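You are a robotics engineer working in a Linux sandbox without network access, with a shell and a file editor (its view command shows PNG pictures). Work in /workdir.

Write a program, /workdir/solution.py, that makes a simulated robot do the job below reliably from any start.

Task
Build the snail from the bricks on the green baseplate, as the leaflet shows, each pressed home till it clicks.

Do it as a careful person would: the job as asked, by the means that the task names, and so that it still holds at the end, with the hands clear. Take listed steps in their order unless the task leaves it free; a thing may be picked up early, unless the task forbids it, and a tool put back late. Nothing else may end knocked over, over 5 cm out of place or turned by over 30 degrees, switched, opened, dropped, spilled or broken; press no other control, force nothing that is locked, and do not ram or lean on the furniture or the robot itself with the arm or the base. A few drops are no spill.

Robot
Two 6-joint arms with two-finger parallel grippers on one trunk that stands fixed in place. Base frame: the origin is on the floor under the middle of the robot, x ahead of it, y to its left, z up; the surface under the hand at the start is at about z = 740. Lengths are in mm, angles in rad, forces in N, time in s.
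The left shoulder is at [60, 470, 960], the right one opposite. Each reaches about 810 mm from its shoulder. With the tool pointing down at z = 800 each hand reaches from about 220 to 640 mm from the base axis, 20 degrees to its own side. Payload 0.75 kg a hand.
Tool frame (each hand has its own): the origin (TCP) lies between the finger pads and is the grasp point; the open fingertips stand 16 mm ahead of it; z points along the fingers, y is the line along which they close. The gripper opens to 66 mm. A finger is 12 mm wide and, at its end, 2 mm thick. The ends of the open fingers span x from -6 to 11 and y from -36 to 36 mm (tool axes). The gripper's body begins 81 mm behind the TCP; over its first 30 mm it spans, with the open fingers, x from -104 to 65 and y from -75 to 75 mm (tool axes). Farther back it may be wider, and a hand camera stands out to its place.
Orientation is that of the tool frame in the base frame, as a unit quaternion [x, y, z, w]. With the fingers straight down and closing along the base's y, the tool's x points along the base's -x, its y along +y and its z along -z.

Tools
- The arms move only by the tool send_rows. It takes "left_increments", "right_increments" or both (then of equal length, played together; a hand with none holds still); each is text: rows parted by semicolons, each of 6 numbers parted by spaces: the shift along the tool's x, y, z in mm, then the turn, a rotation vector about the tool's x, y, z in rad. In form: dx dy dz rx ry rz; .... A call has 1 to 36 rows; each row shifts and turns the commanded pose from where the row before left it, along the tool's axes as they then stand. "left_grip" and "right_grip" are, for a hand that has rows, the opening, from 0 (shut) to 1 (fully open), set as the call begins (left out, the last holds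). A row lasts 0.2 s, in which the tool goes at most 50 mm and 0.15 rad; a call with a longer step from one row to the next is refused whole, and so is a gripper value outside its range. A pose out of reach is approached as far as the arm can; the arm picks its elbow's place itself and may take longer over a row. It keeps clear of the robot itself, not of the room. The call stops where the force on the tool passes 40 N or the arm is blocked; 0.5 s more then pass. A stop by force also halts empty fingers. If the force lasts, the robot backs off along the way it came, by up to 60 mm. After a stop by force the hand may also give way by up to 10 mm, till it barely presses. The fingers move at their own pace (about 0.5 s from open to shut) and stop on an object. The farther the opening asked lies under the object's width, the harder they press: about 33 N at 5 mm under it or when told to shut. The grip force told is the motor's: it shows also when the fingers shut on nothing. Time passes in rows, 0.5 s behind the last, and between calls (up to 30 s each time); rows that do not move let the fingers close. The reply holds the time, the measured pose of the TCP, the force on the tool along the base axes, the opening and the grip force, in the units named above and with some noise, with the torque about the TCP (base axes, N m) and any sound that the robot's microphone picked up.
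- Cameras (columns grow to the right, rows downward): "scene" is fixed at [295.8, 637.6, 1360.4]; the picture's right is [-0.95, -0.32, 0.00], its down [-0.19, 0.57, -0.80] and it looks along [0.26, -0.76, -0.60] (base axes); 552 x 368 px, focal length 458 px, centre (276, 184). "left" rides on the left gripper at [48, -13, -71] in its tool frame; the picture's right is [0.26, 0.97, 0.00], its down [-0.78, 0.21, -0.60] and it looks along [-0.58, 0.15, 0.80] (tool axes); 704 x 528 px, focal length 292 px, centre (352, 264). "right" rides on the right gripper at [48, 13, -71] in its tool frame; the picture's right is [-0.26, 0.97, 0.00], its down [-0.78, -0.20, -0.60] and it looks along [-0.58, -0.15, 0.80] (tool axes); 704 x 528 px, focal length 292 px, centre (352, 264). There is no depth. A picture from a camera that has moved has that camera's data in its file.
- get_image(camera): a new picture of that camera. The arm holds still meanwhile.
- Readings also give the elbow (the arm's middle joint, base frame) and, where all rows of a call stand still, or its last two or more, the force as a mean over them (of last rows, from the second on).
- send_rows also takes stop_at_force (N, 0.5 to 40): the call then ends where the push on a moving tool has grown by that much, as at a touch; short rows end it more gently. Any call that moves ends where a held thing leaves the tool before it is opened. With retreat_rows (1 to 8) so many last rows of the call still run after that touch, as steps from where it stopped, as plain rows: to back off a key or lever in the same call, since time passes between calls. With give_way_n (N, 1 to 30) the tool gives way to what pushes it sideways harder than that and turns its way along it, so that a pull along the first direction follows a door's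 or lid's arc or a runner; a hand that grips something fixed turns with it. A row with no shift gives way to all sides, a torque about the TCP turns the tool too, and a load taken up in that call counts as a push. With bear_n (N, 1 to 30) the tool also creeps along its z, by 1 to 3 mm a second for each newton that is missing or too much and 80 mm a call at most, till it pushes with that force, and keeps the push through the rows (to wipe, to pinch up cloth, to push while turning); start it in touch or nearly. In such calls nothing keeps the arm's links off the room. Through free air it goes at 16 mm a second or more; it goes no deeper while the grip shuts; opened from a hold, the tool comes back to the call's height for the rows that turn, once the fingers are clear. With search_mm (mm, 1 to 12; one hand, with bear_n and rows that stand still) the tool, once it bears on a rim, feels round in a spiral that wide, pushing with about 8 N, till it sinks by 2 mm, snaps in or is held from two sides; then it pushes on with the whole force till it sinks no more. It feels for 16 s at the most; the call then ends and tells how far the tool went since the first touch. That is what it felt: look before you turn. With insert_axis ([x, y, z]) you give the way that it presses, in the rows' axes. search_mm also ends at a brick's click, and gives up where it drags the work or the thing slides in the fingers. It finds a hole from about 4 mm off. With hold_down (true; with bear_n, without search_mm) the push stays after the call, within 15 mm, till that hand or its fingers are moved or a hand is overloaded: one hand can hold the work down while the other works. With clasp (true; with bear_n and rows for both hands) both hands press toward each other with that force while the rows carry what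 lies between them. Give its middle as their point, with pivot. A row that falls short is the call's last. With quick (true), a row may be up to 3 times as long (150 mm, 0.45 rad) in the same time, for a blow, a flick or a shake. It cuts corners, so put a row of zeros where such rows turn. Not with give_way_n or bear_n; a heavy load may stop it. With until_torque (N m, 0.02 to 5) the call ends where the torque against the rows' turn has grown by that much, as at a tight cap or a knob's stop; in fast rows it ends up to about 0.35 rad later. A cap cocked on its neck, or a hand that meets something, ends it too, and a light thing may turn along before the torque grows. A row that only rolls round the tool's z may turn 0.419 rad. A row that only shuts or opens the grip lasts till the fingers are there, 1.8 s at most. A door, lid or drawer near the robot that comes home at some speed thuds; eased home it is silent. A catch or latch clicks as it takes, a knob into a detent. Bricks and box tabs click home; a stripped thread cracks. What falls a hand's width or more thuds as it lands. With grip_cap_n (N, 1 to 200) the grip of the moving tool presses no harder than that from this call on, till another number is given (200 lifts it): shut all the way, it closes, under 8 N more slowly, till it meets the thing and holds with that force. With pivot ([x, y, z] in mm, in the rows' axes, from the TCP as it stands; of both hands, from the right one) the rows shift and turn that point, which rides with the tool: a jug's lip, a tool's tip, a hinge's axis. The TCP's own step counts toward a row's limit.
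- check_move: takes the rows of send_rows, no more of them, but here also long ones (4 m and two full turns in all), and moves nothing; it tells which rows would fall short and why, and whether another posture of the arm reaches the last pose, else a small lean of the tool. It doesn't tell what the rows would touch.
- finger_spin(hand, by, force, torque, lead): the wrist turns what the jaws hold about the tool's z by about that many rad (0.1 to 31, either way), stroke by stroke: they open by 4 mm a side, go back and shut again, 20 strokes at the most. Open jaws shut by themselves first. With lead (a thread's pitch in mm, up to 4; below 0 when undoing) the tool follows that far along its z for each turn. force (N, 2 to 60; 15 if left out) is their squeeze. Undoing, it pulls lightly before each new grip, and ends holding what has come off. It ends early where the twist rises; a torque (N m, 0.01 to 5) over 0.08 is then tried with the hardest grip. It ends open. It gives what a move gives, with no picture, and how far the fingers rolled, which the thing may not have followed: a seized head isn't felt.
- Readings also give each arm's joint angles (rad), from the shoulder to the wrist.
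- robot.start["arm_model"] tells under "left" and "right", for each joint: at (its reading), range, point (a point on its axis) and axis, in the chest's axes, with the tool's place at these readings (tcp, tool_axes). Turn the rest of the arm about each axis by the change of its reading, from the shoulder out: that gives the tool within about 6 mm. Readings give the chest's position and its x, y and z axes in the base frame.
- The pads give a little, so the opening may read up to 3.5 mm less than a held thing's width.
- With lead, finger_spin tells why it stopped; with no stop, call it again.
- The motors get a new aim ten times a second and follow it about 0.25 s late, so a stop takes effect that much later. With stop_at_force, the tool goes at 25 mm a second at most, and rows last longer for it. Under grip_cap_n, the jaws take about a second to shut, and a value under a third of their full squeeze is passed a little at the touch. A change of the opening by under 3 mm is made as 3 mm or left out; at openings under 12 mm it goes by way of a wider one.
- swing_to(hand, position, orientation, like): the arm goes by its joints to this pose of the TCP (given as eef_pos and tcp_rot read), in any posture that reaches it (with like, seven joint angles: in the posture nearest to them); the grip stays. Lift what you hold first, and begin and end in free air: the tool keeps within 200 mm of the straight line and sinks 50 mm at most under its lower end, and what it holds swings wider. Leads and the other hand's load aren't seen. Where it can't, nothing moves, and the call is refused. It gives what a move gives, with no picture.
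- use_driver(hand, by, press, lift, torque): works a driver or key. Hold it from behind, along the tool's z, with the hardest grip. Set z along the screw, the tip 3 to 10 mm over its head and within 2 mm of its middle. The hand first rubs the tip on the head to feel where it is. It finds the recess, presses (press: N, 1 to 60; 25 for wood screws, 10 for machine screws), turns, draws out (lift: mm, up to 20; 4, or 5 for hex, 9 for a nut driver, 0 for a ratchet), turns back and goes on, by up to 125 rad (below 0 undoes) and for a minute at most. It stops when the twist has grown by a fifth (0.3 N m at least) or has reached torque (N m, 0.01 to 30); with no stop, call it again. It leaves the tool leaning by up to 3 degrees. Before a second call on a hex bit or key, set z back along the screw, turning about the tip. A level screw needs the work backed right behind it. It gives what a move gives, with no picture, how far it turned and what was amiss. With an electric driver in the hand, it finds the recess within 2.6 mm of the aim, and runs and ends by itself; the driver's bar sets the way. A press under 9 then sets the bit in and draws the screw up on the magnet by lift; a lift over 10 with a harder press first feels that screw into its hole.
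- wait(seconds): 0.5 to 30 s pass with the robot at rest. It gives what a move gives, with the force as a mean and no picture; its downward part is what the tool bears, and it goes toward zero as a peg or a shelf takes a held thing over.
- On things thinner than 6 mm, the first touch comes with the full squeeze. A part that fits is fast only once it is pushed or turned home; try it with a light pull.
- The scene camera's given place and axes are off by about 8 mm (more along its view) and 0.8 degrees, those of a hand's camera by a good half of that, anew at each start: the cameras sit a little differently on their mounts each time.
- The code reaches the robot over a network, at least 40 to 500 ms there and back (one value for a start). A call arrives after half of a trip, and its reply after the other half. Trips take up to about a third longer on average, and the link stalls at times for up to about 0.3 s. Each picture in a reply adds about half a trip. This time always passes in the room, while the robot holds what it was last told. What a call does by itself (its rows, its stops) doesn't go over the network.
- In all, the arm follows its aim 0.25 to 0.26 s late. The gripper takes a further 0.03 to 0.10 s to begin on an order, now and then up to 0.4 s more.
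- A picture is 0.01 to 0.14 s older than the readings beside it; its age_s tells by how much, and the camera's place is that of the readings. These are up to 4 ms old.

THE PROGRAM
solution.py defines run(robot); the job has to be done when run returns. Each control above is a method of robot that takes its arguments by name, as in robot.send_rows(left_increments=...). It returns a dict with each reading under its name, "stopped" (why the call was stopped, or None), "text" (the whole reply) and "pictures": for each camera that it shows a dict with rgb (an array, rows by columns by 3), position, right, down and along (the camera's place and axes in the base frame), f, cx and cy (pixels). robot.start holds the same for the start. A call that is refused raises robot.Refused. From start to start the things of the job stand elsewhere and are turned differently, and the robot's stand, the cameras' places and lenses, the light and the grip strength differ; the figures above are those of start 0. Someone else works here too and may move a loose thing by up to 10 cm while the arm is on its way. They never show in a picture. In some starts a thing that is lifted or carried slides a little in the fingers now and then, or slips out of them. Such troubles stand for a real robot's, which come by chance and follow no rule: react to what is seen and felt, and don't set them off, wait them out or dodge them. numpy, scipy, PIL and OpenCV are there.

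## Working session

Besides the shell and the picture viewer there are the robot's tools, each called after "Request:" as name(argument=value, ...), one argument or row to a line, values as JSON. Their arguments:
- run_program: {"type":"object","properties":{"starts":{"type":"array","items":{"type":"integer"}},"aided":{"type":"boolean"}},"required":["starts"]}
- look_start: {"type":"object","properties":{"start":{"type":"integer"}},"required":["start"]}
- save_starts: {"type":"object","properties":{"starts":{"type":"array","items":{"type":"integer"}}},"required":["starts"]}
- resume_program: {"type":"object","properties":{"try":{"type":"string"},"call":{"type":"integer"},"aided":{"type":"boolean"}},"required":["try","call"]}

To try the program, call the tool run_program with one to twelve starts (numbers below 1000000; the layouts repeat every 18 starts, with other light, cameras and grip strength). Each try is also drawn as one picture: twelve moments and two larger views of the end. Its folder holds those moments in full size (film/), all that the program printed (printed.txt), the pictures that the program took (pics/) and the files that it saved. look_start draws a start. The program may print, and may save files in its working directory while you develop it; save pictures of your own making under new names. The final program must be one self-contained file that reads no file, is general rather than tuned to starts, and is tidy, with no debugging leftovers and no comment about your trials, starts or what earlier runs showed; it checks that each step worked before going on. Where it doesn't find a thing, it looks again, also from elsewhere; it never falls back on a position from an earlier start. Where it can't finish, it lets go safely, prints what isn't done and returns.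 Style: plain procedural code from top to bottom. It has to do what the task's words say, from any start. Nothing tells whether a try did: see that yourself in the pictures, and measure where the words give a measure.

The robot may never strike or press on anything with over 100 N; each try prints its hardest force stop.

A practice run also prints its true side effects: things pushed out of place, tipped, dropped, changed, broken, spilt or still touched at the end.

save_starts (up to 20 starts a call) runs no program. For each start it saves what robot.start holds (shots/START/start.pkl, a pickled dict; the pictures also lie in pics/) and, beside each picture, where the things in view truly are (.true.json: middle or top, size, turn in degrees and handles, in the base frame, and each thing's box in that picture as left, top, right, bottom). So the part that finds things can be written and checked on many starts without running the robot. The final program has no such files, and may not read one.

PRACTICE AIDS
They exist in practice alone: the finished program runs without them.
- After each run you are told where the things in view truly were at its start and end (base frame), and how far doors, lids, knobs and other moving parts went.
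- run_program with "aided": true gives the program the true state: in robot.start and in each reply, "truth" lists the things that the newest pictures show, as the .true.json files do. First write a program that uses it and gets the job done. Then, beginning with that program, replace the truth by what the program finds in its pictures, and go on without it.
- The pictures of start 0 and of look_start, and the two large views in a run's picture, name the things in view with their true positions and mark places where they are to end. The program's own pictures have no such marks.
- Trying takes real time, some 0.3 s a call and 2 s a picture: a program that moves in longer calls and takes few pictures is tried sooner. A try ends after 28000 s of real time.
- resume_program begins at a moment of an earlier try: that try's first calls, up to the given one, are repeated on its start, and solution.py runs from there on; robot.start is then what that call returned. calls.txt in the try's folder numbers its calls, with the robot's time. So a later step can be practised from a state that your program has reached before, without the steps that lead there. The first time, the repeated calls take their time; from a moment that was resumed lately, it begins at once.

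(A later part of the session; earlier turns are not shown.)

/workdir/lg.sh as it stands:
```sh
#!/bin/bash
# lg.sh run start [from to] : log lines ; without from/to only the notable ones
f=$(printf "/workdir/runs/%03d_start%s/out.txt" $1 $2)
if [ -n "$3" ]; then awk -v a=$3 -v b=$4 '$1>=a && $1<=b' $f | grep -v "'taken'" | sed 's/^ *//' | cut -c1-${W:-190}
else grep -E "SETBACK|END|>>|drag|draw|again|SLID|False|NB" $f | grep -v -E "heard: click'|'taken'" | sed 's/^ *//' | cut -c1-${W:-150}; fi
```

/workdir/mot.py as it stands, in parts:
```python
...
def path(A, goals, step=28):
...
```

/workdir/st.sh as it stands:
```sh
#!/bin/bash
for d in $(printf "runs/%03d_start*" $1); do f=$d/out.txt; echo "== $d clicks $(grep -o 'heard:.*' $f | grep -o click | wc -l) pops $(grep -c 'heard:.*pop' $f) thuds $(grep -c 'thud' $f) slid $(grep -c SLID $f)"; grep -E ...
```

Request:
run_program(
  starts=[90,91,92,93,94,95,96,97,98,99,100,101],
)

```text
start 90: the program ran to its end; ended at 1983 s after 1277 calls; force stops 1, the hardest at 40 N; side effects: none; picture: runs/044_start90/film.png
truly, at the start (base frame, mm): green base plate middle [528.0, -85.0, 745.0], turned 89.0 degrees; yellow two-by-two sloped brick middle [422.0, -338.0, 752.0], turned -4.0 degrees; yellow two-by-four brick middle [396.0, 85.0, 752.0], turned -80.0 degrees; yellow two-by-four brick middle [510.0, -346.0, 752.0], turned 68.0 degrees; red two-by-three brick middle [485.0, 58.0, 752.0], turned 89.0 degrees; red two-by-three brick middle [432.0, -50.0, 752.0], turned 151.0 degrees; yellow two-by-two brick middle [497.0, 224.0, 752.0], turned 24.0 degrees; red two-by-two brick middle [369.0, -30.0, 752.0], turned 168.0 degrees; white two-by-two brick middle [533.0, -262.0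, 752.0], turned 180.0 degrees; blue two-by-two brick middle [494.0, 169.0, 752.0], turned -98.0 degrees; yellow two-by-three brick middle [671.0, -372.0, 752.0], turned 66.0 degrees; red two-by-two sloped brick middle [537.0, 72.0, 752.0], turned -157.0 degrees; blue two-by-two brick middle [679.0, 220.0, 752.0], turned -57.0 degrees; blue two-by-two sloped brick middle [642.0, -100.0, 752.0], turned -23.0 degrees; blue two-by-two building plate middle [602.0, -225.0, 745.0], turned 7.0 degrees; yellow two-by-two building plate middle [389.0, -152.0, 745.0], turned -83.0 degrees
truly, at the end (base frame, mm): green base plate middle [450.0, -263.0, 745.0], turned 64.0 degrees; yellow two-by-two sloped brick middle [415.0, -335.0, 758.0], turned -116.0 degrees; yellow two-by-four brick middle [464.0, -234.0, 758.0], turned -116.0 degrees; yellow two-by-four brick middle [436.0, -292.0, 758.0], turned 64.0 degrees; red two-by-three brick middle [446.0, -270.0, 777.0], turned 64.0 degrees; red two-by-three brick middle [425.0, -313.0, 777.0], turned -116.0 degrees; yellow two-by-two brick middle [471.0, -220.0, 777.0], turned -116.0 degrees; red two-by-two brick middle [422.0, -321.0, 797.0], turned 154.0 degrees; white two-by-two brick middle [436.0, -292.0, 797.0], turned -116.0 degrees; yellow two-by-three brick middle [474.0, -213.0, 796.0], turned 64.0 degrees; red two-by-two sloped brick middle [422.0, -321.0, 816.0], turned -116.0 degrees; blue two-by-two brick middle [436.0, -292.0, 816.0], turned -116.0 degrees; blue two-by-two sloped brick middle [450.0, -263.0, 816.0], turned 64.0 degrees; blue two-by-two building plate middle [436.0, -292.0, 829.0], turned 64.0 degrees; yellow two-by-two building plate middle [478.0, -206.0, 809.0], turned -26.0 degrees; black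 round brick middle [467.0, -209.0, 822.0], turned -160.0 degrees

start 91: the program ran to its end; ended at 1745 s after 910 calls; force stops 0; side effects: none; picture: runs/044_start91/film.png
truly, at the start (base frame, mm): green base plate middle [467.0, -149.0, 745.0], turned 89.0 degrees; yellow two-by-two sloped brick middle [342.0, -320.0, 752.0], turned -16.0 degrees; yellow two-by-four brick middle [430.0, 50.0, 752.0], turned -180.0 degrees; yellow two-by-four brick middle [610.0, -422.0, 752.0], turned 105.0 degrees; red two-by-three brick middle [513.0, 121.0, 752.0], turned -82.0 degrees; red two-by-three brick middle [501.0, -395.0, 752.0], turned 80.0 degrees; yellow two-by-two brick middle [354.0, -172.0, 752.0], turned -29.0 degrees; red two-by-two brick middle [372.0, 129.0, 752.0], turned -12.0 degrees; white two-by-two brick middle [481.0, -472.0, 752.0], turned -92.0 degrees; blue two-by-two brick middle [371.0, -91.0, 752.0], turned -164.0 degrees; yellow two-by-three brick middle [575.0, -312.0, 752.0], turned 86.0 degrees; red two-by-two sloped brick middle [501.0, 6.0, 752.0], turned 18.0 degrees; blue two-by-two brick middle [388.0, 197.0, 752.0], turned 80.0 degrees; blue two-by-two sloped brick middle [565.0, -191.0, 752.0], turned 34.0 degrees; blue two-by-two building plate middle [347.0, -388.0, 745.0], turned -43.0 degrees; yellow two-by-two building plate middle [564.0, -22.0, 745.0], turned -89.0 degrees
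truly, at the end (base frame, mm): green base plate middle [435.0, -231.0, 745.0], turned 67.0 degrees; yellow two-by-two sloped brick middle [404.0, -305.0, 758.0], turned -113.0 degrees; yellow two-by-four brick middle [448.0, -202.0, 758.0], turned -113.0 degrees; yellow two-by-four brick middle [423.0, -261.0, 758.0], turned -113.0 degrees; red two-by-three brick middle [432.0, -238.0, 777.0], turned -113.0 degrees; red two-by-three brick middle [413.0, -283.0, 777.0], turned 67.0 degrees; yellow two-by-two brick middle [454.0, -187.0, 777.0], turned -23.0 degrees; red two-by-two brick middle [410.0, -290.0, 797.0], turned -113.0 degrees; white two-by-two brick middle [423.0, -261.0, 797.0], turned -23.0 degrees; blue two-by-two brick middle [435.0, -231.0, 797.0], turned -113.0 degrees; yellow two-by-three brick middle [457.0, -180.0, 797.0], turned -113.0 degrees; red two-by-two sloped brick middle [410.0, -290.0, 816.0], turned -113.0 degrees; blue two-by-two brick middle [423.0, -261.0, 816.0], turned -23.0 degrees; blue two-by-two sloped brick middle [435.0, -231.0, 816.0], turned 67.0 degrees; blue two-by-two building plate middle [423.0, -261.0, 829.0], turned -23.0 degrees; post knob middle [347.0, -610.0, 750.0], turned 0.0 degrees

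start 92: the program ran to its end; ended at 1823 s after 1060 calls; force stops 0; side effects: none; picture: runs/044_start92/film.png
truly, at the start (base frame, mm): green base plate middle [515.0, -185.0, 745.0], turned 83.0 degrees; yellow two-by-two sloped brick middle [652.0, -256.0, 752.0], turned -5.0 degrees; yellow two-by-four brick middle [452.0, 80.0, 752.0], turned -146.0 degrees; yellow two-by-four brick middle [505.0, -399.0, 752.0], turned 173.0 degrees; red two-by-three brick middle [393.0, 160.0, 752.0], turned 134.0 degrees; red two-by-three brick middle [630.0, -75.0, 752.0], turned -106.0 degrees; yellow two-by-two brick middle [480.0, -45.0, 752.0], turned -117.0 degrees; red two-by-two brick middle [593.0, 132.0, 752.0], turned -103.0 degrees; white two-by-two brick middle [635.0, -337.0, 752.0], turned 104.0 degrees; blue two-by-two brick middle [555.0, -39.0, 752.0], turned -155.0 degrees; yellow two-by-three brick middle [400.0, -26.0, 752.0], turned 84.0 degrees; red two-by-two sloped brick middle [389.0, -127.0, 752.0], turned -13.0 degrees; blue two-by-two brick middle [566.0, 20.0, 752.0], turned 113.0 degrees; blue two-by-two sloped brick middle [563.0, -452.0, 752.0], turned -3.0 degrees; blue two-by-two building plate middle [423.0, -489.0, 745.0], turned 0.0 degrees; yellow two-by-two building plate middle [388.0, -289.0, 745.0], turned -146.0 degrees
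truly, at the end (base frame, mm): green base plate middle [446.0, -263.0, 745.0], turned 63.0 degrees; yellow two-by-two sloped brick middle [410.0, -334.0, 758.0], turned -117.0 degrees; yellow two-by-four brick middle [461.0, -235.0, 758.0], turned -117.0 degrees; yellow two-by-four brick middle [432.0, -292.0, 758.0], turned -117.0 degrees; red two-by-three brick middle [443.0, -270.0, 777.0], turned -117.0 degrees; red two-by-three brick middle [421.0, -313.0, 777.0], turned 63.0 degrees; yellow two-by-two brick middle [468.0, -220.0, 777.0], turned -117.0 degrees; red two-by-two brick middle [417.0, -320.0, 797.0], turned -117.0 degrees; white two-by-two brick middle [432.0, -292.0, 797.0], turned 153.0 degrees; blue two-by-two brick middle [446.0, -263.0, 797.0], turned -117.0 degrees; yellow two-by-three brick middle [472.0, -213.0, 797.0], turned 63.0 degrees; red two-by-two sloped brick middle [417.0, -320.0, 816.0], turned -117.0 degrees; blue two-by-two brick middle [432.0, -292.0, 816.0], turned 153.0 degrees; blue two-by-two sloped brick middle [446.0, -263.0, 816.0], turned 63.0 degrees; blue two-by-two building plate middle [431.0, -292.0, 829.0], turned 63.0 degrees; yellow two-by-two building plate middle [475.0, -206.0, 809.0], turned -117.0 degrees

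start 93: the program ran to its end; ended at 2031 s after 1173 calls; force stops 0; side effects: none; picture: runs/044_start93/film.png
truly, at the start (base frame, mm): green base plate middle [485.0, -11.0, 745.0], turned 171.0 degrees; yellow two-by-two sloped brick middle [363.0, -122.0, 752.0], turned -141.0 degrees; yellow two-by-four brick middle [487.0, 119.0, 752.0], turned 114.0 degrees; yellow two-by-four brick middle [379.0, -248.0, 752.0], turned 108.0 degrees; red two-by-three brick middle [627.0, 193.0, 752.0], turned -49.0 degrees; red two-by-three brick middle [293.0, -187.0, 752.0], turned 103.0 degrees; yellow two-by-two brick middle [419.0, 100.0, 752.0], turned -177.0 degrees; red two-by-two brick middle [424.0, -178.0, 752.0], turned 101.0 degrees; white two-by-two brick middle [417.0, -329.0, 752.0], turned -171.0 degrees; blue two-by-two brick middle [292.0, 180.0, 752.0], turned 125.0 degrees; yellow two-by-three brick middle [443.0, -111.0, 752.0], turned 4.0 degrees; red two-by-two sloped brick middle [319.0, 34.0, 752.0], turned -148.0 degrees; blue two-by-two brick middle [382.0, 236.0, 752.0], turned -178.0 degrees; blue two-by-two sloped brick middle [320.0, -398.0, 752.0], turned 2.0 degrees; blue two-by-two building plate middle [526.0, -120.0, 745.0], turned 151.0 degrees; yellow two-by-two building plate middle [476.0, -233.0, 745.0], turned 75.0 degrees
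truly, at the end (base frame, mm): green base plate middle [422.0, -203.0, 745.0], turned -150.0 degrees; yellow two-by-two sloped brick middle [353.0, -243.0, 758.0], turned -150.0 degrees; yellow two-by-four brick middle [450.0, -187.0, 758.0], turned 30.0 degrees; yellow two-by-four brick middle [395.0, -219.0, 758.0], turned 30.0 degrees; red two-by-three brick middle [415.0, -207.0, 777.0], turned -150.0 degrees; red two-by-three brick middle [374.0, -231.0, 777.0], turned 30.0 degrees; yellow two-by-two brick middle [464.0, -179.0, 777.0], turned -150.0 degrees; red two-by-two brick middle [367.0, -235.0, 797.0], turned 30.0 degrees; white two-by-two brick middle [394.0, -219.0, 797.0], turned -150.0 degrees; blue two-by-two brick middle [422.0, -203.0, 797.0], turned 120.0 degrees; yellow two-by-three brick middle [471.0, -175.0, 797.0], turned 30.0 degrees; red two-by-two sloped brick middle [367.0, -235.0, 816.0], turned -150.0 degrees; blue two-by-two brick middle [394.0, -219.0, 816.0], turned -150.0 degrees; blue two-by-two sloped brick middle [422.0, -203.0, 816.0], turned 30.0 degrees; blue two-by-two building plate middle [394.0, -219.0, 829.0], turned 120.0 degrees; yellow two-by-two building plate middle [478.0, -171.0, 809.0], turned 120.0 degrees

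start 94: the program ran to its end; ended at 1565 s after 936 calls; force stops 0; side effects: none; picture: runs/044_start94/film.png
truly, at the start (base frame, mm): green base plate middle [424.0, -53.0, 745.0], turned -85.0 degrees; yellow two-by-two sloped brick middle [364.0, -323.0, 752.0], turned 32.0 degrees; yellow two-by-four brick middle [285.0, 72.0, 752.0], turned -92.0 degrees; yellow two-by-four brick middle [416.0, -461.0, 752.0], turned 62.0 degrees; red two-by-three brick middle [296.0, -28.0, 752.0], turned 166.0 degrees; red two-by-three brick middle [294.0, -323.0, 752.0], turned 61.0 degrees; yellow two-by-two brick middle [481.0, 148.0, 752.0], turned -27.0 degrees; red two-by-two brick middle [522.0, -126.0, 752.0], turned -144.0 degrees; white two-by-two brick middle [318.0, -243.0, 752.0], turned -33.0 degrees; blue two-by-two brick middle [367.0, 178.0, 752.0], turned 118.0 degrees; yellow two-by-three brick middle [296.0, -122.0, 752.0], turned 21.0 degrees; red two-by-two sloped brick middle [506.0, 89.0, 752.0], turned 32.0 degrees; blue two-by-two brick middle [419.0, 101.0, 752.0], turned 88.0 degrees; blue two-by-two sloped brick middle [300.0, -461.0, 752.0], turned 164.0 degrees; blue two-by-two building plate middle [531.0, -253.0, 745.0], turned -91.0 degrees; yellow two-by-two building plate middle [417.0, -207.0, 745.0], turned -122.0 degrees
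truly, at the end (base frame, mm): green base plate middle [427.0, -244.0, 745.0], turned -112.0 degrees; yellow two-by-two sloped brick middle [397.0, -318.0, 758.0], turned -112.0 degrees; yellow two-by-four brick middle [439.0, -214.0, 758.0], turned -112.0 degrees; yellow two-by-four brick middle [415.0, -273.0, 758.0], turned 68.0 degrees; red two-by-three brick middle [424.0, -251.0, 777.0], turned -112.0 degrees; red two-by-three brick middle [406.0, -295.0, 777.0], turned 68.0 degrees; yellow two-by-two brick middle [445.0, -199.0, 777.0], turned -22.0 degrees; red two-by-two brick middle [403.0, -303.0, 797.0], turned 158.0 degrees; yellow two-by-three brick middle [448.0, -192.0, 797.0], turned 68.0 degrees; red two-by-two sloped brick middle [403.0, -303.0, 816.0], turned -112.0 degrees; blue two-by-two brick middle [427.0, -244.0, 797.0], turned 158.0 degrees; blue two-by-two sloped brick middle [427.0, -244.0, 816.0], turned 68.0 degrees; blue two-by-two building plate middle [415.0, -273.0, 829.0], turned -112.0 degrees; yellow two-by-two building plate middle [451.0, -184.0, 809.0], turned -112.0 degrees; black round brick middle [456.0, -195.0, 822.0], turned -129.0 degrees; post knob middle [297.0, -610.0, 750.0], turned 0.0 degrees

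start 95: the program ran to its end; ended at 1890 s after 1041 calls; force stops 1, the hardest at 44 N; side effects: none; picture: runs/044_start95/film.png
truly, at the start (base frame, mm): green base plate middle [517.0, -57.0, 745.0], turned 33.0 degrees; yellow two-by-two sloped brick middle [478.0, -217.0, 752.0], turned -136.0 degrees; yellow two-by-four brick middle [336.0, 107.0, 752.0], turned 95.0 degrees; yellow two-by-four brick middle [304.0, -180.0, 752.0], turned -86.0 degrees; red two-by-three brick middle [552.0, 213.0, 752.0], turned 87.0 degrees; red two-by-three brick middle [374.0, 28.0, 752.0], turned 100.0 degrees; yellow two-by-two brick middle [532.0, 83.0, 752.0], turned 31.0 degrees; red two-by-two brick middle [277.0, 53.0, 752.0], turned 164.0 degrees; white two-by-two brick middle [384.0, -186.0, 752.0], turned 52.0 degrees; blue two-by-two brick middle [313.0, -40.0, 752.0], turned -141.0 degrees; yellow two-by-three brick middle [403.0, -414.0, 752.0], turned -162.0 degrees; red two-by-two sloped brick middle [482.0, 168.0, 752.0], turned -158.0 degrees; blue two-by-two brick middle [418.0, 100.0, 752.0], turned -88.0 degrees; blue two-by-two sloped brick middle [368.0, -122.0, 752.0], turned -86.0 degrees; blue two-by-two building plate middle [321.0, -308.0, 745.0], turned 85.0 degrees; yellow two-by-two building plate middle [309.0, -102.0, 745.0], turned -59.0 degrees
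truly, at the end (base frame, mm): green base plate middle [424.0, -210.0, 745.0], turned 58.0 degrees; yellow two-by-two sloped brick middle [381.0, -278.0, 758.0], turned -122.0 degrees; red two-by-three brick middle [394.0, -257.0, 777.0], turned 58.0 degrees; yellow two-by-three brick middle [453.0, -162.0, 796.0], turned -122.0 degrees; blue two-by-two building plate middle [406.0, -237.0, 829.0], turned 148.0 degrees; yellow two-by-two building plate middle [457.0, -155.0, 809.0], turned -32.0 degrees; black round brick middle [460.0, -166.0, 822.0], turned -62.0 degrees; black round brick middle [446.0, -158.0, 822.0], turned -108.0 degrees; post knob middle [297.0, -560.0, 750.0], turned 0.0 degrees; fir tree flat middle [498.0, -595.0, 801.0], turned -90.0 degrees; toadstool flat middle [365.0, -645.0, 774.0], turned -90.0 degrees; hill flat middle [430.0, -645.0, 773.0], turned -90.0 degrees; scenery stand middle [470.0, -645.0, 749.0], turned -90.0 degrees; apple tree flat middle [497.0, -695.0, 800.0], turned -90.0 degrees; castle backdrop middle [572.0, -645.0, 808.0], turned -90.0 degrees

start 96: the program ran to its end; ended at 1707 s after 1080 calls; force stops 0; side effects: none; picture: runs/044_start96/film.png
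truly, at the start (base frame, mm): green base plate middle [482.0, -71.0, 745.0], turned 91.0 degrees; yellow two-by-two sloped brick middle [618.0, -119.0, 752.0], turned -164.0 degrees; yellow two-by-four brick middle [494.0, 208.0, 752.0], turned -1.0 degrees; yellow two-by-four brick middle [364.0, -224.0, 752.0], turned -173.0 degrees; red two-by-three brick middle [566.0, 130.0, 752.0], turned -159.0 degrees; red two-by-three brick middle [446.0, -243.0, 752.0], turned -23.0 degrees; yellow two-by-two brick middle [340.0, 183.0, 752.0], turned 44.0 degrees; red two-by-two brick middle [354.0, 60.0, 752.0], turned 139.0 degrees; white two-by-two brick middle [532.0, -315.0, 752.0], turned -73.0 degrees; blue two-by-two brick middle [485.0, 98.0, 752.0], turned -19.0 degrees; yellow two-by-three brick middle [371.0, -156.0, 752.0], turned -164.0 degrees; red two-by-two sloped brick middle [599.0, -52.0, 752.0], turned 156.0 degrees; blue two-by-two brick middle [625.0, 219.0, 752.0], turned 143.0 degrees; blue two-by-two sloped brick middle [384.0, -92.0, 752.0], turned 49.0 degrees; blue two-by-two building plate middle [551.0, -256.0, 745.0], turned -82.0 degrees; yellow two-by-two building plate middle [474.0, -402.0, 745.0], turned 89.0 degrees
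truly, at the end (base frame, mm): green base plate middle [441.0, -244.0, 745.0], turned 66.0 degrees; yellow two-by-two sloped brick middle [408.0, -317.0, 758.0], turned -114.0 degrees; red two-by-three brick middle [418.0, -295.0, 777.0], turned 66.0 degrees; red two-by-two brick middle [415.0, -303.0, 797.0], turned 156.0 degrees; yellow two-by-three brick middle [463.0, -193.0, 797.0], turned -114.0 degrees; red two-by-two sloped brick middle [415.0, -303.0, 816.0], turned -114.0 degrees; black round brick middle [471.0, -197.0, 822.0], turned 174.0 degrees; post knob middle [347.0, -560.0, 750.0], turned 0.0 degrees; post knob middle [347.0, -616.0, 750.0], turned 0.0 degrees; toadstool flat middle [415.0, -645.0, 774.0], turned -90.0 degrees; fir tree flat middle [548.0, -595.0, 801.0], turned -90.0 degrees; hill flat middle [480.0, -645.0, 773.0], turned -90.0 degrees; post knob middle [347.0, -672.0, 750.0], turned 0.0 degrees; scenery stand middle [520.0, -645.0, 749.0], turned -90.0 degrees; apple tree flat middle [547.0, -695.0, 800.0], turned -90.0 degrees; castle backdrop middle [622.0, -645.0, 808.0], turned -90.0 degrees

start 97: the program ran to its end; ended at 1376 s after 936 calls; force stops 0; side effects: none; picture: runs/044_start97/film.png
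truly, at the start (base frame, mm): green base plate middle [517.0, -205.0, 745.0], turned -109.0 degrees; yellow two-by-two sloped brick middle [611.0, -447.0, 752.0], turned 162.0 degrees; yellow two-by-four brick middle [465.0, 52.0, 752.0], turned -85.0 degrees; yellow two-by-four brick middle [427.0, -507.0, 752.0], turned -103.0 degrees; red two-by-three brick middle [439.0, -30.0, 752.0], turned -31.0 degrees; red two-by-three brick middle [329.0, -185.0, 752.0], turned -80.0 degrees; yellow two-by-two brick middle [428.0, 135.0, 752.0], turned 98.0 degrees; red two-by-two brick middle [532.0, 95.0, 752.0], turned -105.0 degrees; white two-by-two brick middle [372.0, -76.0, 752.0], turned 134.0 degrees; blue two-by-two brick middle [318.0, -20.0, 752.0], turned 80.0 degrees; yellow two-by-three brick middle [391.0, -316.0, 752.0], turned 61.0 degrees; red two-by-two sloped brick middle [362.0, 191.0, 752.0], turned 151.0 degrees; blue two-by-two brick middle [360.0, 127.0, 752.0], turned -164.0 degrees; blue two-by-two sloped brick middle [327.0, -267.0, 752.0], turned -30.0 degrees; blue two-by-two building plate middle [477.0, -402.0, 745.0], turned -78.0 degrees; yellow two-by-two building plate middle [547.0, -449.0, 745.0], turned -102.0 degrees
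truly, at the end (base frame, mm): green base plate middle [460.0, -272.0, 745.0], turned -116.0 degrees; yellow two-by-two sloped brick middle [424.0, -343.0, 758.0], turned -116.0 degrees; yellow two-by-four brick middle [446.0, -300.0, 758.0], turned -116.0 degrees; red two-by-three brick middle [435.0, -322.0, 777.0], turned -116.0 degrees; red two-by-two brick middle [431.0, -329.0, 797.0], turned -116.0 degrees; red two-by-two sloped brick middle [431.0, -329.0, 816.0], turned -116.0 degrees; blue two-by-two sloped brick middle [460.0, -272.0, 816.0], turned 64.0 degrees; blue two-by-two building plate middle [446.0, -300.0, 829.0], turned -116.0 degrees; black round brick middle [491.0, -225.0, 822.0], turned -118.0 degrees; post knob middle [347.0, -610.0, 750.0], turned 0.0 degrees; post knob middle [347.0, -666.0, 750.0], turned 0.0 degrees; toadstool flat middle [415.0, -695.0, 774.0], turned -90.0 degrees; fir tree flat middle [548.0, -645.0, 801.0], turned -90.0 degrees; hill flat middle [480.0, -695.0, 773.0], turned -90.0 degrees; post knob middle [347.0, -722.0, 750.0], turned 0.0 degrees; scenery stand middle [520.0, -695.0, 749.0], turned -90.0 degrees

start 98: the program ran to its end; ended at 1643 s after 1032 calls; force stops 0; side effects: none; picture: runs/044_start98/film.png
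truly, at the start (base frame, mm): green base plate middle [530.0, -49.0, 745.0], turned 175.0 degrees; yellow two-by-two sloped brick middle [574.0, -332.0, 752.0], turned 154.0 degrees; yellow two-by-four brick middle [517.0, 57.0, 752.0], turned -89.0 degrees; yellow two-by-four brick middle [408.0, -249.0, 752.0], turned 60.0 degrees; red two-by-three brick middle [361.0, 198.0, 752.0], turned 77.0 degrees; red two-by-three brick middle [445.0, -462.0, 752.0], turned 124.0 degrees; yellow two-by-two brick middle [522.0, 159.0, 752.0], turned -2.0 degrees; red two-by-two brick middle [383.0, -136.0, 752.0], turned -39.0 degrees; white two-by-two brick middle [304.0, -118.0, 752.0], turned -5.0 degrees; blue two-by-two brick middle [282.0, -4.0, 752.0], turned -155.0 degrees; yellow two-by-three brick middle [328.0, -258.0, 752.0], turned 120.0 degrees; red two-by-two sloped brick middle [316.0, -66.0, 752.0], turned -4.0 degrees; blue two-by-two brick middle [394.0, 20.0, 752.0], turned -55.0 degrees; blue two-by-two sloped brick middle [531.0, -156.0, 752.0], turned -70.0 degrees; blue two-by-two building plate middle [509.0, -266.0, 745.0], turned -69.0 degrees; yellow two-by-two building plate middle [312.0, -407.0, 745.0], turned -89.0 degrees
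truly, at the end (base frame, mm): green base plate middle [415.0, -218.0, 745.0], turned -110.0 degrees; yellow two-by-two sloped brick middle [388.0, -293.0, 758.0], turned -110.0 degrees; yellow two-by-four brick middle [426.0, -187.0, 758.0], turned 70.0 degrees; yellow two-by-four brick middle [404.0, -248.0, 758.0], turned 70.0 degrees; red two-by-three brick middle [412.0, -225.0, 777.0], turned 70.0 degrees; red two-by-three brick middle [396.0, -270.0, 777.0], turned -110.0 degrees; yellow two-by-two brick middle [431.0, -172.0, 777.0], turned -20.0 degrees; red two-by-two brick middle [393.0, -278.0, 797.0], turned -110.0 degrees; white two-by-two brick middle [404.0, -248.0, 797.0], turned -20.0 degrees; blue two-by-two brick middle [415.0, -218.0, 797.0], turned -110.0 degrees; yellow two-by-three brick middle [434.0, -165.0, 797.0], turned 70.0 degrees; red two-by-two sloped brick middle [393.0, -278.0, 816.0], turned -110.0 degrees; blue two-by-two brick middle [404.0, -248.0, 816.0], turned -20.0 degrees; blue two-by-two sloped brick middle [415.0, -218.0, 816.0], turned 70.0 degrees; blue two-by-two building plate middle [404.0, -248.0, 829.0], turned -20.0 degrees; yellow two-by-two building plate middle [437.0, -157.0, 809.0], turned -20.0 degrees

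start 99: the program ran to its end; ended at 1585 s after 966 calls; force stops 0; side effects: none; picture: runs/044_start99/film.png
truly, at the start (base frame, mm): green base plate middle [547.0, -5.0, 745.0], turned 174.0 degrees; yellow two-by-two sloped brick middle [516.0, -487.0, 752.0], turned 162.0 degrees; yellow two-by-four brick middle [357.0, -118.0, 752.0], turned 44.0 degrees; yellow two-by-four brick middle [338.0, -420.0, 752.0], turned 99.0 degrees; red two-by-three brick middle [480.0, -104.0, 752.0], turned -49.0 degrees; red two-by-three brick middle [446.0, -289.0, 752.0], turned 175.0 degrees; yellow two-by-two brick middle [617.0, 98.0, 752.0], turned 167.0 degrees; red two-by-two brick middle [361.0, 81.0, 752.0], turned 54.0 degrees; white two-by-two brick middle [546.0, -191.0, 752.0], turned 83.0 degrees; blue two-by-two brick middle [451.0, 159.0, 752.0], turned -48.0 degrees; yellow two-by-three brick middle [487.0, -216.0, 752.0], turned -13.0 degrees; red two-by-two sloped brick middle [482.0, 94.0, 752.0], turned -81.0 degrees; blue two-by-two brick middle [336.0, -22.0, 752.0], turned 68.0 degrees; blue two-by-two sloped brick middle [615.0, -244.0, 752.0], turned -5.0 degrees; blue two-by-two building plate middle [463.0, -352.0, 745.0], turned 12.0 degrees; yellow two-by-two building plate middle [337.0, -245.0, 745.0], turned 126.0 degrees
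truly, at the end (base frame, mm): green base plate middle [465.0, -255.0, 745.0], turned -174.0 degrees; yellow two-by-two sloped brick middle [386.0, -263.0, 758.0], turned -174.0 degrees; yellow two-by-four brick middle [497.0, -252.0, 758.0], turned 6.0 degrees; yellow two-by-four brick middle [433.0, -258.0, 758.0], turned 6.0 degrees; red two-by-three brick middle [457.0, -256.0, 777.0], turned -174.0 degrees; red two-by-three brick middle [409.0, -261.0, 777.0], turned -174.0 degrees; yellow two-by-two brick middle [513.0, -250.0, 777.0], turned 96.0 degrees; red two-by-two brick middle [401.0, -262.0, 797.0], turned 6.0 degrees; white two-by-two brick middle [433.0, -258.0, 797.0], turned 96.0 degrees; blue two-by-two brick middle [433.0, -258.0, 816.0], turned -84.0 degrees; yellow two-by-three brick middle [521.0, -249.0, 797.0], turned -174.0 degrees; red two-by-two sloped brick middle [401.0, -262.0, 816.0], turned -174.0 degrees; blue two-by-two brick middle [465.0, -255.0, 797.0], turned 6.0 degrees; blue two-by-two sloped brick middle [465.0, -255.0, 816.0], turned 6.0 degrees; blue two-by-two building plate middle [433.0, -258.0, 829.0], turned 6.0 degrees; yellow two-by-two building plate middle [529.0, -249.0, 809.0], turned 96.0 degrees

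start 100: the program ran to its end; ended at 1380 s after 988 calls; force stops 0; side effects: none; picture: runs/044_start100/film.png
truly, at the start (base frame, mm): green base plate middle [379.0, -121.0, 745.0], turned 12.0 degrees; yellow two-by-two sloped brick middle [327.0, -483.0, 752.0], turned -25.0 degrees; yellow two-by-four brick middle [380.0, 126.0, 752.0], turned -4.0 degrees; yellow two-by-four brick middle [364.0, -328.0, 752.0], turned -134.0 degrees; red two-by-three brick middle [536.0, 96.0, 752.0], turned 6.0 degrees; red two-by-three brick middle [534.0, -97.0, 752.0], turned 162.0 degrees; yellow two-by-two brick middle [515.0, 164.0, 752.0], turned -58.0 degrees; red two-by-two brick middle [400.0, -7.0, 752.0], turned -146.0 degrees; white two-by-two brick middle [422.0, -236.0, 752.0], turned -82.0 degrees; blue two-by-two brick middle [490.0, -234.0, 752.0], turned 152.0 degrees; yellow two-by-three brick middle [315.0, -235.0, 752.0], turned -107.0 degrees; red two-by-two sloped brick middle [269.0, 61.0, 752.0], turned -98.0 degrees; blue two-by-two brick middle [402.0, 187.0, 752.0], turned 67.0 degrees; blue two-by-two sloped brick middle [455.0, -414.0, 752.0], turned 79.0 degrees; blue two-by-two building plate middle [491.0, -485.0, 745.0], turned 10.0 degrees; yellow two-by-two building plate middle [514.0, -296.0, 745.0], turned 89.0 degrees
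truly, at the end (base frame, mm): green base plate middle [357.0, -142.0, 745.0], turned 13.0 degrees; yellow two-by-two sloped brick middle [279.0, -159.0, 758.0], turned -167.0 degrees; yellow two-by-four brick middle [389.0, -135.0, 758.0], turned -167.0 degrees; yellow two-by-four brick middle [326.0, -149.0, 758.0], turned -167.0 degrees; red two-by-three brick middle [349.0, -143.0, 777.0], turned -167.0 degrees; red two-by-three brick middle [303.0, -154.0, 777.0], turned -167.0 degrees; yellow two-by-two brick middle [404.0, -131.0, 777.0], turned -77.0 degrees; red two-by-two brick middle [295.0, -155.0, 797.0], turned -167.0 degrees; white two-by-two brick middle [326.0, -148.0, 797.0], turned -77.0 degrees; blue two-by-two brick middle [357.0, -142.0, 797.0], turned 102.0 degrees; yellow two-by-three brick middle [412.0, -129.0, 797.0], turned -167.0 degrees; red two-by-two sloped brick middle [295.0, -155.0, 816.0], turned -167.0 degrees; blue two-by-two brick middle [326.0, -148.0, 816.0], turned 103.0 degrees; blue two-by-two sloped brick middle [357.0, -141.0, 816.0], turned 12.0 degrees; blue two-by-two building plate middle [326.0, -148.0, 829.0], turned 12.0 degrees; yellow two-by-two building plate middle [420.0, -127.0, 809.0], turned 13.0 degrees

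start 101: the program ran to its end; ended at 1607 s after 1036 calls; force stops 0; side effects: none; picture: runs/044_start101/film.png
truly, at the start (base frame, mm): green base plate middle [440.0, -35.0, 745.0], turned 92.0 degrees; yellow two-by-two sloped brick middle [446.0, -201.0, 752.0], turned 100.0 degrees; yellow two-by-four brick middle [522.0, 208.0, 752.0], turned 18.0 degrees; yellow two-by-four brick middle [313.0, -243.0, 752.0], turned 9.0 degrees; red two-by-three brick middle [298.0, 33.0, 752.0], turned -100.0 degrees; red two-by-three brick middle [425.0, -309.0, 752.0], turned -179.0 degrees; yellow two-by-two brick middle [295.0, -133.0, 752.0], turned 57.0 degrees; red two-by-two brick middle [342.0, -41.0, 752.0], turned 180.0 degrees; white two-by-two brick middle [389.0, -209.0, 752.0], turned -51.0 degrees; blue two-by-two brick middle [578.0, -31.0, 752.0], turned -48.0 degrees; yellow two-by-three brick middle [375.0, -395.0, 752.0], turned 41.0 degrees; red two-by-two sloped brick middle [336.0, 167.0, 752.0], turned 151.0 degrees; blue two-by-two brick middle [418.0, 251.0, 752.0], turned 153.0 degrees; blue two-by-two sloped brick middle [522.0, -265.0, 752.0], turned 137.0 degrees; blue two-by-two building plate middle [511.0, -179.0, 745.0], turned -37.0 degrees; yellow two-by-two building plate middle [507.0, -397.0, 745.0], turned -42.0 degrees
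truly, at the end (base frame, mm): green base plate middle [421.0, -208.0, 745.0], turned 25.0 degrees; yellow two-by-two sloped brick middle [349.0, -242.0, 758.0], turned -155.0 degrees; yellow two-by-four brick middle [450.0, -194.0, 758.0], turned -155.0 degrees; yellow two-by-four brick middle [392.0, -221.0, 758.0], turned 25.0 degrees; red two-by-three brick middle [414.0, -211.0, 777.0], turned -155.0 degrees; red two-by-three brick middle [370.0, -232.0, 777.0], turned -155.0 degrees; yellow two-by-two brick middle [464.0, -187.0, 777.0], turned 25.0 degrees; red two-by-two brick middle [363.0, -235.0, 797.0], turned 115.0 degrees; yellow two-by-three brick middle [471.0, -184.0, 796.0], turned 25.0 degrees; red two-by-two sloped brick middle [363.0, -235.0, 816.0], turned -155.0 degrees; black round brick middle [475.0, -191.0, 822.0], turned 8.0 degrees; post knob middle [297.0, -510.0, 750.0], turned 0.0 degrees; toadstool flat middle [365.0, -595.0, 774.0], turned -90.0 degrees; fir tree flat middle [498.0, -545.0, 801.0], turned -90.0 degrees; post knob middle [297.0, -566.0, 750.0], turned 0.0 degrees; hill flat middle [430.0, -595.0, 773.0], turned -90.0 degrees
```

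```bash
cd /workdir; mkdir -p old/r044; cp p?_*.py old/r044/; ./st.sh 44; cat runs/044_start*/printed.txt | head; for d in runs/044_start*; do echo -n "$d shifts $(grep -c ' shift ' $d/out.txt) drags $(grep -c 'drag plate' $d/out.txt) surveys $(grep -c ' loose ' $d/out.txt) regrasp $(grep -c regrasp $d/out.txt) nudges $(grep -c nudge $d/out.txt) "; tail -1 $d/out.txt; done
```

```text
== runs/044_start100 clicks 17 pops 0 thuds 0 slid 0
== runs/044_start101 clicks 17 pops 0 thuds 0 slid 0
== runs/044_start90 clicks 17 pops 0 thuds 0 slid 0
383 c212    >> ['heard: click', 'stopped in row 5 (right hand): the force on the tool passed its limit at 40 N
== runs/044_start91 clicks 17 pops 0 thuds 0 slid 0
1272 c658    >> ['stopped in row 3 (right hand): the held thing left the tool; the commanded pose is now the m
1272 c658 SETBACK the arm was stopped
== runs/044_start92 clicks 17 pops 0 thuds 0 slid 0
== runs/044_start93 clicks 17 pops 0 thuds 0 slid 0
== runs/044_start94 clicks 17 pops 0 thuds 0 slid 0
== runs/044_start95 clicks 17 pops 0 thuds 0 slid 0
203 c89 SETBACK the brick is not where it was
540 c275    >> ['heard: click', 'stopped in row 5 (right hand): the force on the tool passed its limit at 44 N
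== runs/044_start96 clicks 17 pops 0 thuds 0 slid 1
== runs/044_start97 clicks 17 pops 0 thuds 0 slid 0
== runs/044_start98 clicks 17 pops 0 thuds 0 slid 2
== runs/044_start99 clicks 17 pops 0 thuds 0 slid 0
runs/044_start100 shifts 7 drags 0 surveys 1 regrasp 1 nudges 35   1380 c990 END real 2089.73 cpu 136.63 looks 170
runs/044_start101 shifts 10 drags 1 surveys 1 regrasp 1 nudges 34   1607 c1038 END real 2403.83 cpu 146.14 looks 169
runs/044_start90 shifts 14 drags 1 surveys 1 regrasp 5 nudges 45   1983 c1279 END real 2826.82 cpu 177.76 looks 215
runs/044_start91 shifts 9 drags 1 surveys 1 regrasp 1 nudges 25   1744 c912 END real 2520.09 cpu 147.61 looks 148
runs/044_start92 shifts 13 drags 1 surveys 2 regrasp 4 nudges 31   1822 c1062 END real 2495.80 cpu 165.33 looks 170
runs/044_start93 shifts 12 drags 1 surveys 2 regrasp 3 nudges 37   2030 c1175 END real 2982.46 cpu 193.94 looks 212
runs/044_start94 shifts 9 drags 1 surveys 1 regrasp 0 nudges 28   1565 c938 END real 2198.08 cpu 140.65 looks 151
runs/044_start95 shifts 11 drags 2 surveys 1 regrasp 2 nudges 32   1889 c1043 END real 2724.46 cpu 160.91 looks 176
runs/044_start96 shifts 11 drags 1 surveys 2 regrasp 0 nudges 30   1707 c1082 END real 2545.79 cpu 168.51 looks 184
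runs/044_start97 shifts 8 drags 1 surveys 1 regrasp 1 nudges 32   1376 c938 END real 2102.55 cpu 137.42 looks 158
runs/044_start98 shifts 10 drags 1 surveys 1 regrasp 3 nudges 37   1643 c1034 END real 2473.84 cpu 140.75 looks 169
runs/044_start99 shifts 11 drags 1 surveys 3 regrasp 1 nudges 21   1585 c968 END real 2305.60 cpu 162.39 looks 159
```

```bash
cd /workdir; cat > v/lastpics.py <<'E'
import sys,glob,os,cv2,numpy as np
ims=[]
for d in sorted(glob.glob('runs/%03d_start*'%int(sys.argv[1])),key=lambda d:int(d.split('start')[1])):
    f=max(glob.glob(d+'/pics/*right.png'),key=lambda f:int(os.path.basename(f).split('_')[0]))
    im=cv2.imread(f)[0:250,230:630]; im=(255*(im/255.)**0.65).astype(np.uint8)
    cv2.putText(im,d.split('start')[1],(5,22),0,0.8,(255,0,255),2); ims.append(im)
while len(ims)%4: ims.append(ims[0]*0)
cv2.imwrite('v/last.png',np.vstack([np.hstack(ims[i:i+4]) for i in range(0,len(ims),4)]))
E
python v/lastpics.py 44; W=200 ./lg.sh 44 95 60 330 | grep -v "grasp miss"; W=200 ./lg.sh 44 91 1255 1420 | grep -v "grasp miss"
```

```text
85 c36 calibrate left 5 cost 4.62 [-0.0 -0.1 0.7 -2.0 3.0 -2.5] [-1.0 -1.3 -4.3] [512.4 -50.0 739.8]
85 c36 loose 17 black round 338,263; black round 258,206; blue plate 315,-309; blue slope 363,-123; blue 2x2 308,-40; blue 2x2 410,96; red 2x2 272,52; red 2x3 544,213; red 2x3 368,24; red slope 474,16
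104 c37 shift right white 2x2 [378.8 -187.3 739.6] to [468.0 -356.0 740.0] up 1.00 1.00
108 c40 pick right white 2x2 [378.0 -187.6 741.0] off [-0.8 -0.3 1.4 0.0 0.0 -0.0] lean 0.00 cost 0.41 
136 c55 shift right yellow slope [473.7 -219.7 739.9] to [540.0 -320.0 740.0] up 1.00 1.00
141 c58 pick right yellow slope [472.2 -218.1 740.6] off [-1.6 1.6 0.7 0.0 0.0 0.0] lean 0.00 cost 0.55 
168 c73 drag plate [512.4 -58.7] 33.05 to [474.6 -248.9] 28.07 lean 0.00
182 c80 drag grip 48.10 [0.7 -0.5 -5.7]
196 c86 shift right yellow slope [540.0 -320.0 740.0] to [588.0 -344.0 740.0] up 1.00 1.00
203 c89 by edges 0.40
203 c89 SETBACK the brick is not where it was
212 c95 shift right yellow slope [568.2 -330.9 739.5] to [588.0 -344.0 740.0] up 1.00 1.00
220 c98 by edges 0.78
220 c98 pick right yellow slope [567.5 -330.7 740.6] off [-0.7 0.1 1.1 0.0 0.0 0.0] lean 0.00 cost 67.97 
249 c113 drag plate [541.3 -246.8] 57.93 to [439.7 -193.2] 59.01 lean 0.00
264 c120 drag grip 56.60 [1.9 0.2 -2.3]
285 c129 pick right yellow slope [587.2 -344.8 740.7] off [-4.9 3.8 1.5 0.0 0.0 0.0] lean 0.00 cost 4.64 
301 c137    d0 k26 rel [-2.2 0.6 48.1 1.2 0.4 0.5] base [439.3 -191.1 740.9 58.7] held [-3.8 0.3 -20.8 0.1] 0.72 0.76 
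306 c140    d1 k27 rel [-3.1 1.4 9.5 0.4 0.4 -0.1] base [439.1 -190.7 741.4 58.7] held [-3.8 0.3 -20.6 0.1] 0.72 0.83 
308 c141 nudge 1 h 4.30 miss [0.1 -0.2] [0.2 -0.1 0.2]
310 c143    d2 k28 rel [0.2 -0.1 3.7 -0.0 -0.4 -0.0] base [438.8 -191.4 741.2 58.6] held [-3.9 0.4 -20.5 0.1] 0.73 0.84 
322 c151    d3 k29 rel [0.0 0.0 3.5 0.1 -0.1 0.1] base [438.2 -192.8 740.8 58.7] held left 0.74 0.83 
1261 c653 pick right blue slope [570.8 -189.5 740.9] off [-1.7 -1.9 1.7 0.0 0.0 -0.1] lean 0.00 cost 86.35 
1272 c658    >> ['stopped in row 3 (right hand): the held thing left the tool; the commanded pose is now the measured one']
1272 c658 SETBACK the arm was stopped
1281 c662    scan d72 k108 blue slope [557.9 -183.3 739.9] up [0.0 0.0 1.0] ev 70
1289 c664    scan d73 k109 blue slope [560.0 -182.5 739.0] up [0.0 0.0 1.0] ev 51
1299 c667    scan d74 k110 blue slope [557.3 -183.3 741.3] up [0.0 0.0 1.0] ev 85
1299 c667 pick right blue slope [557.3 -183.3 741.3] off [-0.6 -0.1 1.3 0.0 0.0 -0.0] lean 0.00 cost 40.15 
1306 c670 regrasp [3.8 2.2 2.1] [1.4 -22.9 -6.6 -0.6 -1.3 0.4]
1321 c680    d75 k111 rel [2.4 -1.4 49.3 0.1 -1.1 -0.6] base [445.3 -226.4 741.3 66.9] held [3.0 0.2 -23.5 0.0] 0.73 0.71 
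1326 c683    d76 k112 rel [2.7 -1.8 10.3 -0.5 -0.9 -0.1] base [444.9 -226.1 742.4 66.8] held [2.9 0.2 -23.1 -0.3] 0.74 0.71 
1333 c687 nudge 4 h 2.79 miss [-0.2 -0.3] [-0.3 0.5 0.1]
1335 c689    d77 k113 rel [1.1 -0.2 4.1 -0.3 -0.7 -0.1] base [444.9 -226.1 742.1 66.8] held [2.9 0.2 -23.2 -0.2] 0.73 0.65 
1338 c691    d78 k114 rel [2.9 -0.9 8.4 -0.6 -1.4 -0.1] base [444.9 -226.0 741.6 66.9] held [3.2 0.1 -23.4 -0.5] 0.74 0.72 
1347 c697 nudge 6 h 7.44 miss [-0.0 0.4] [-0.5 0.4 0.2]
1349 c699    d79 k115 rel [0.3 0.1 3.4 0.1 -0.3 0.2] base [444.2 -226.9 742.2 66.7] held [2.7 0.3 -22.7 -0.2] 0.73 0.61 
1361 c707    d80 k116 rel [0.1 -0.1 3.8 0.0 -0.3 -0.0] base [445.5 -225.9 741.0 66.5] held left 0.71 0.78 
1376 c714    >> ['heard: click']
1378 c715 pressed 22 True [-2.6 -0.7 -1.5]
1384 c719    d81 k117 rel [0.3 -0.1 0.4 0.0 -0.3 -0.1] base [445.0 -226.3 741.0 66.6] held left 0.70 0.77 
1384 c719 === PIECE 13 blue plate
1390 c722 pick right blue plate [353.5 -386.4 741.3] off [0.2 0.2 1.3 0.0 0.0 0.0] lean 0.00 cost 1.90 
1404 c730    d82 k119 rel [0.1 2.0 42.2 0.2 0.2 0.2] base [445.2 -226.2 741.3 66.5] held [0.9 0.3 -13.5 -0.2] 0.71 0.76 
1409 c733    d83 k120 rel [1.1 -1.1 8.3 -0.4 -0.6 -0.3] base [445.2 -225.8 742.1 66.6] held [0.7 0.3 -13.0 -0.3] 0.74 0.72 
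1409 c733 nudge 0 h 4.15 miss [-0.4 0.1] [-0.1 0.1 0.3]
1412 c735    d84 k121 rel [-0.1 0.1 2.9 -0.1 -0.1 -0.1] base [445.1 -226.3 742.1 66.6] held [0.8 0.3 -13.2 -0.4] 0.73 0.72 
```

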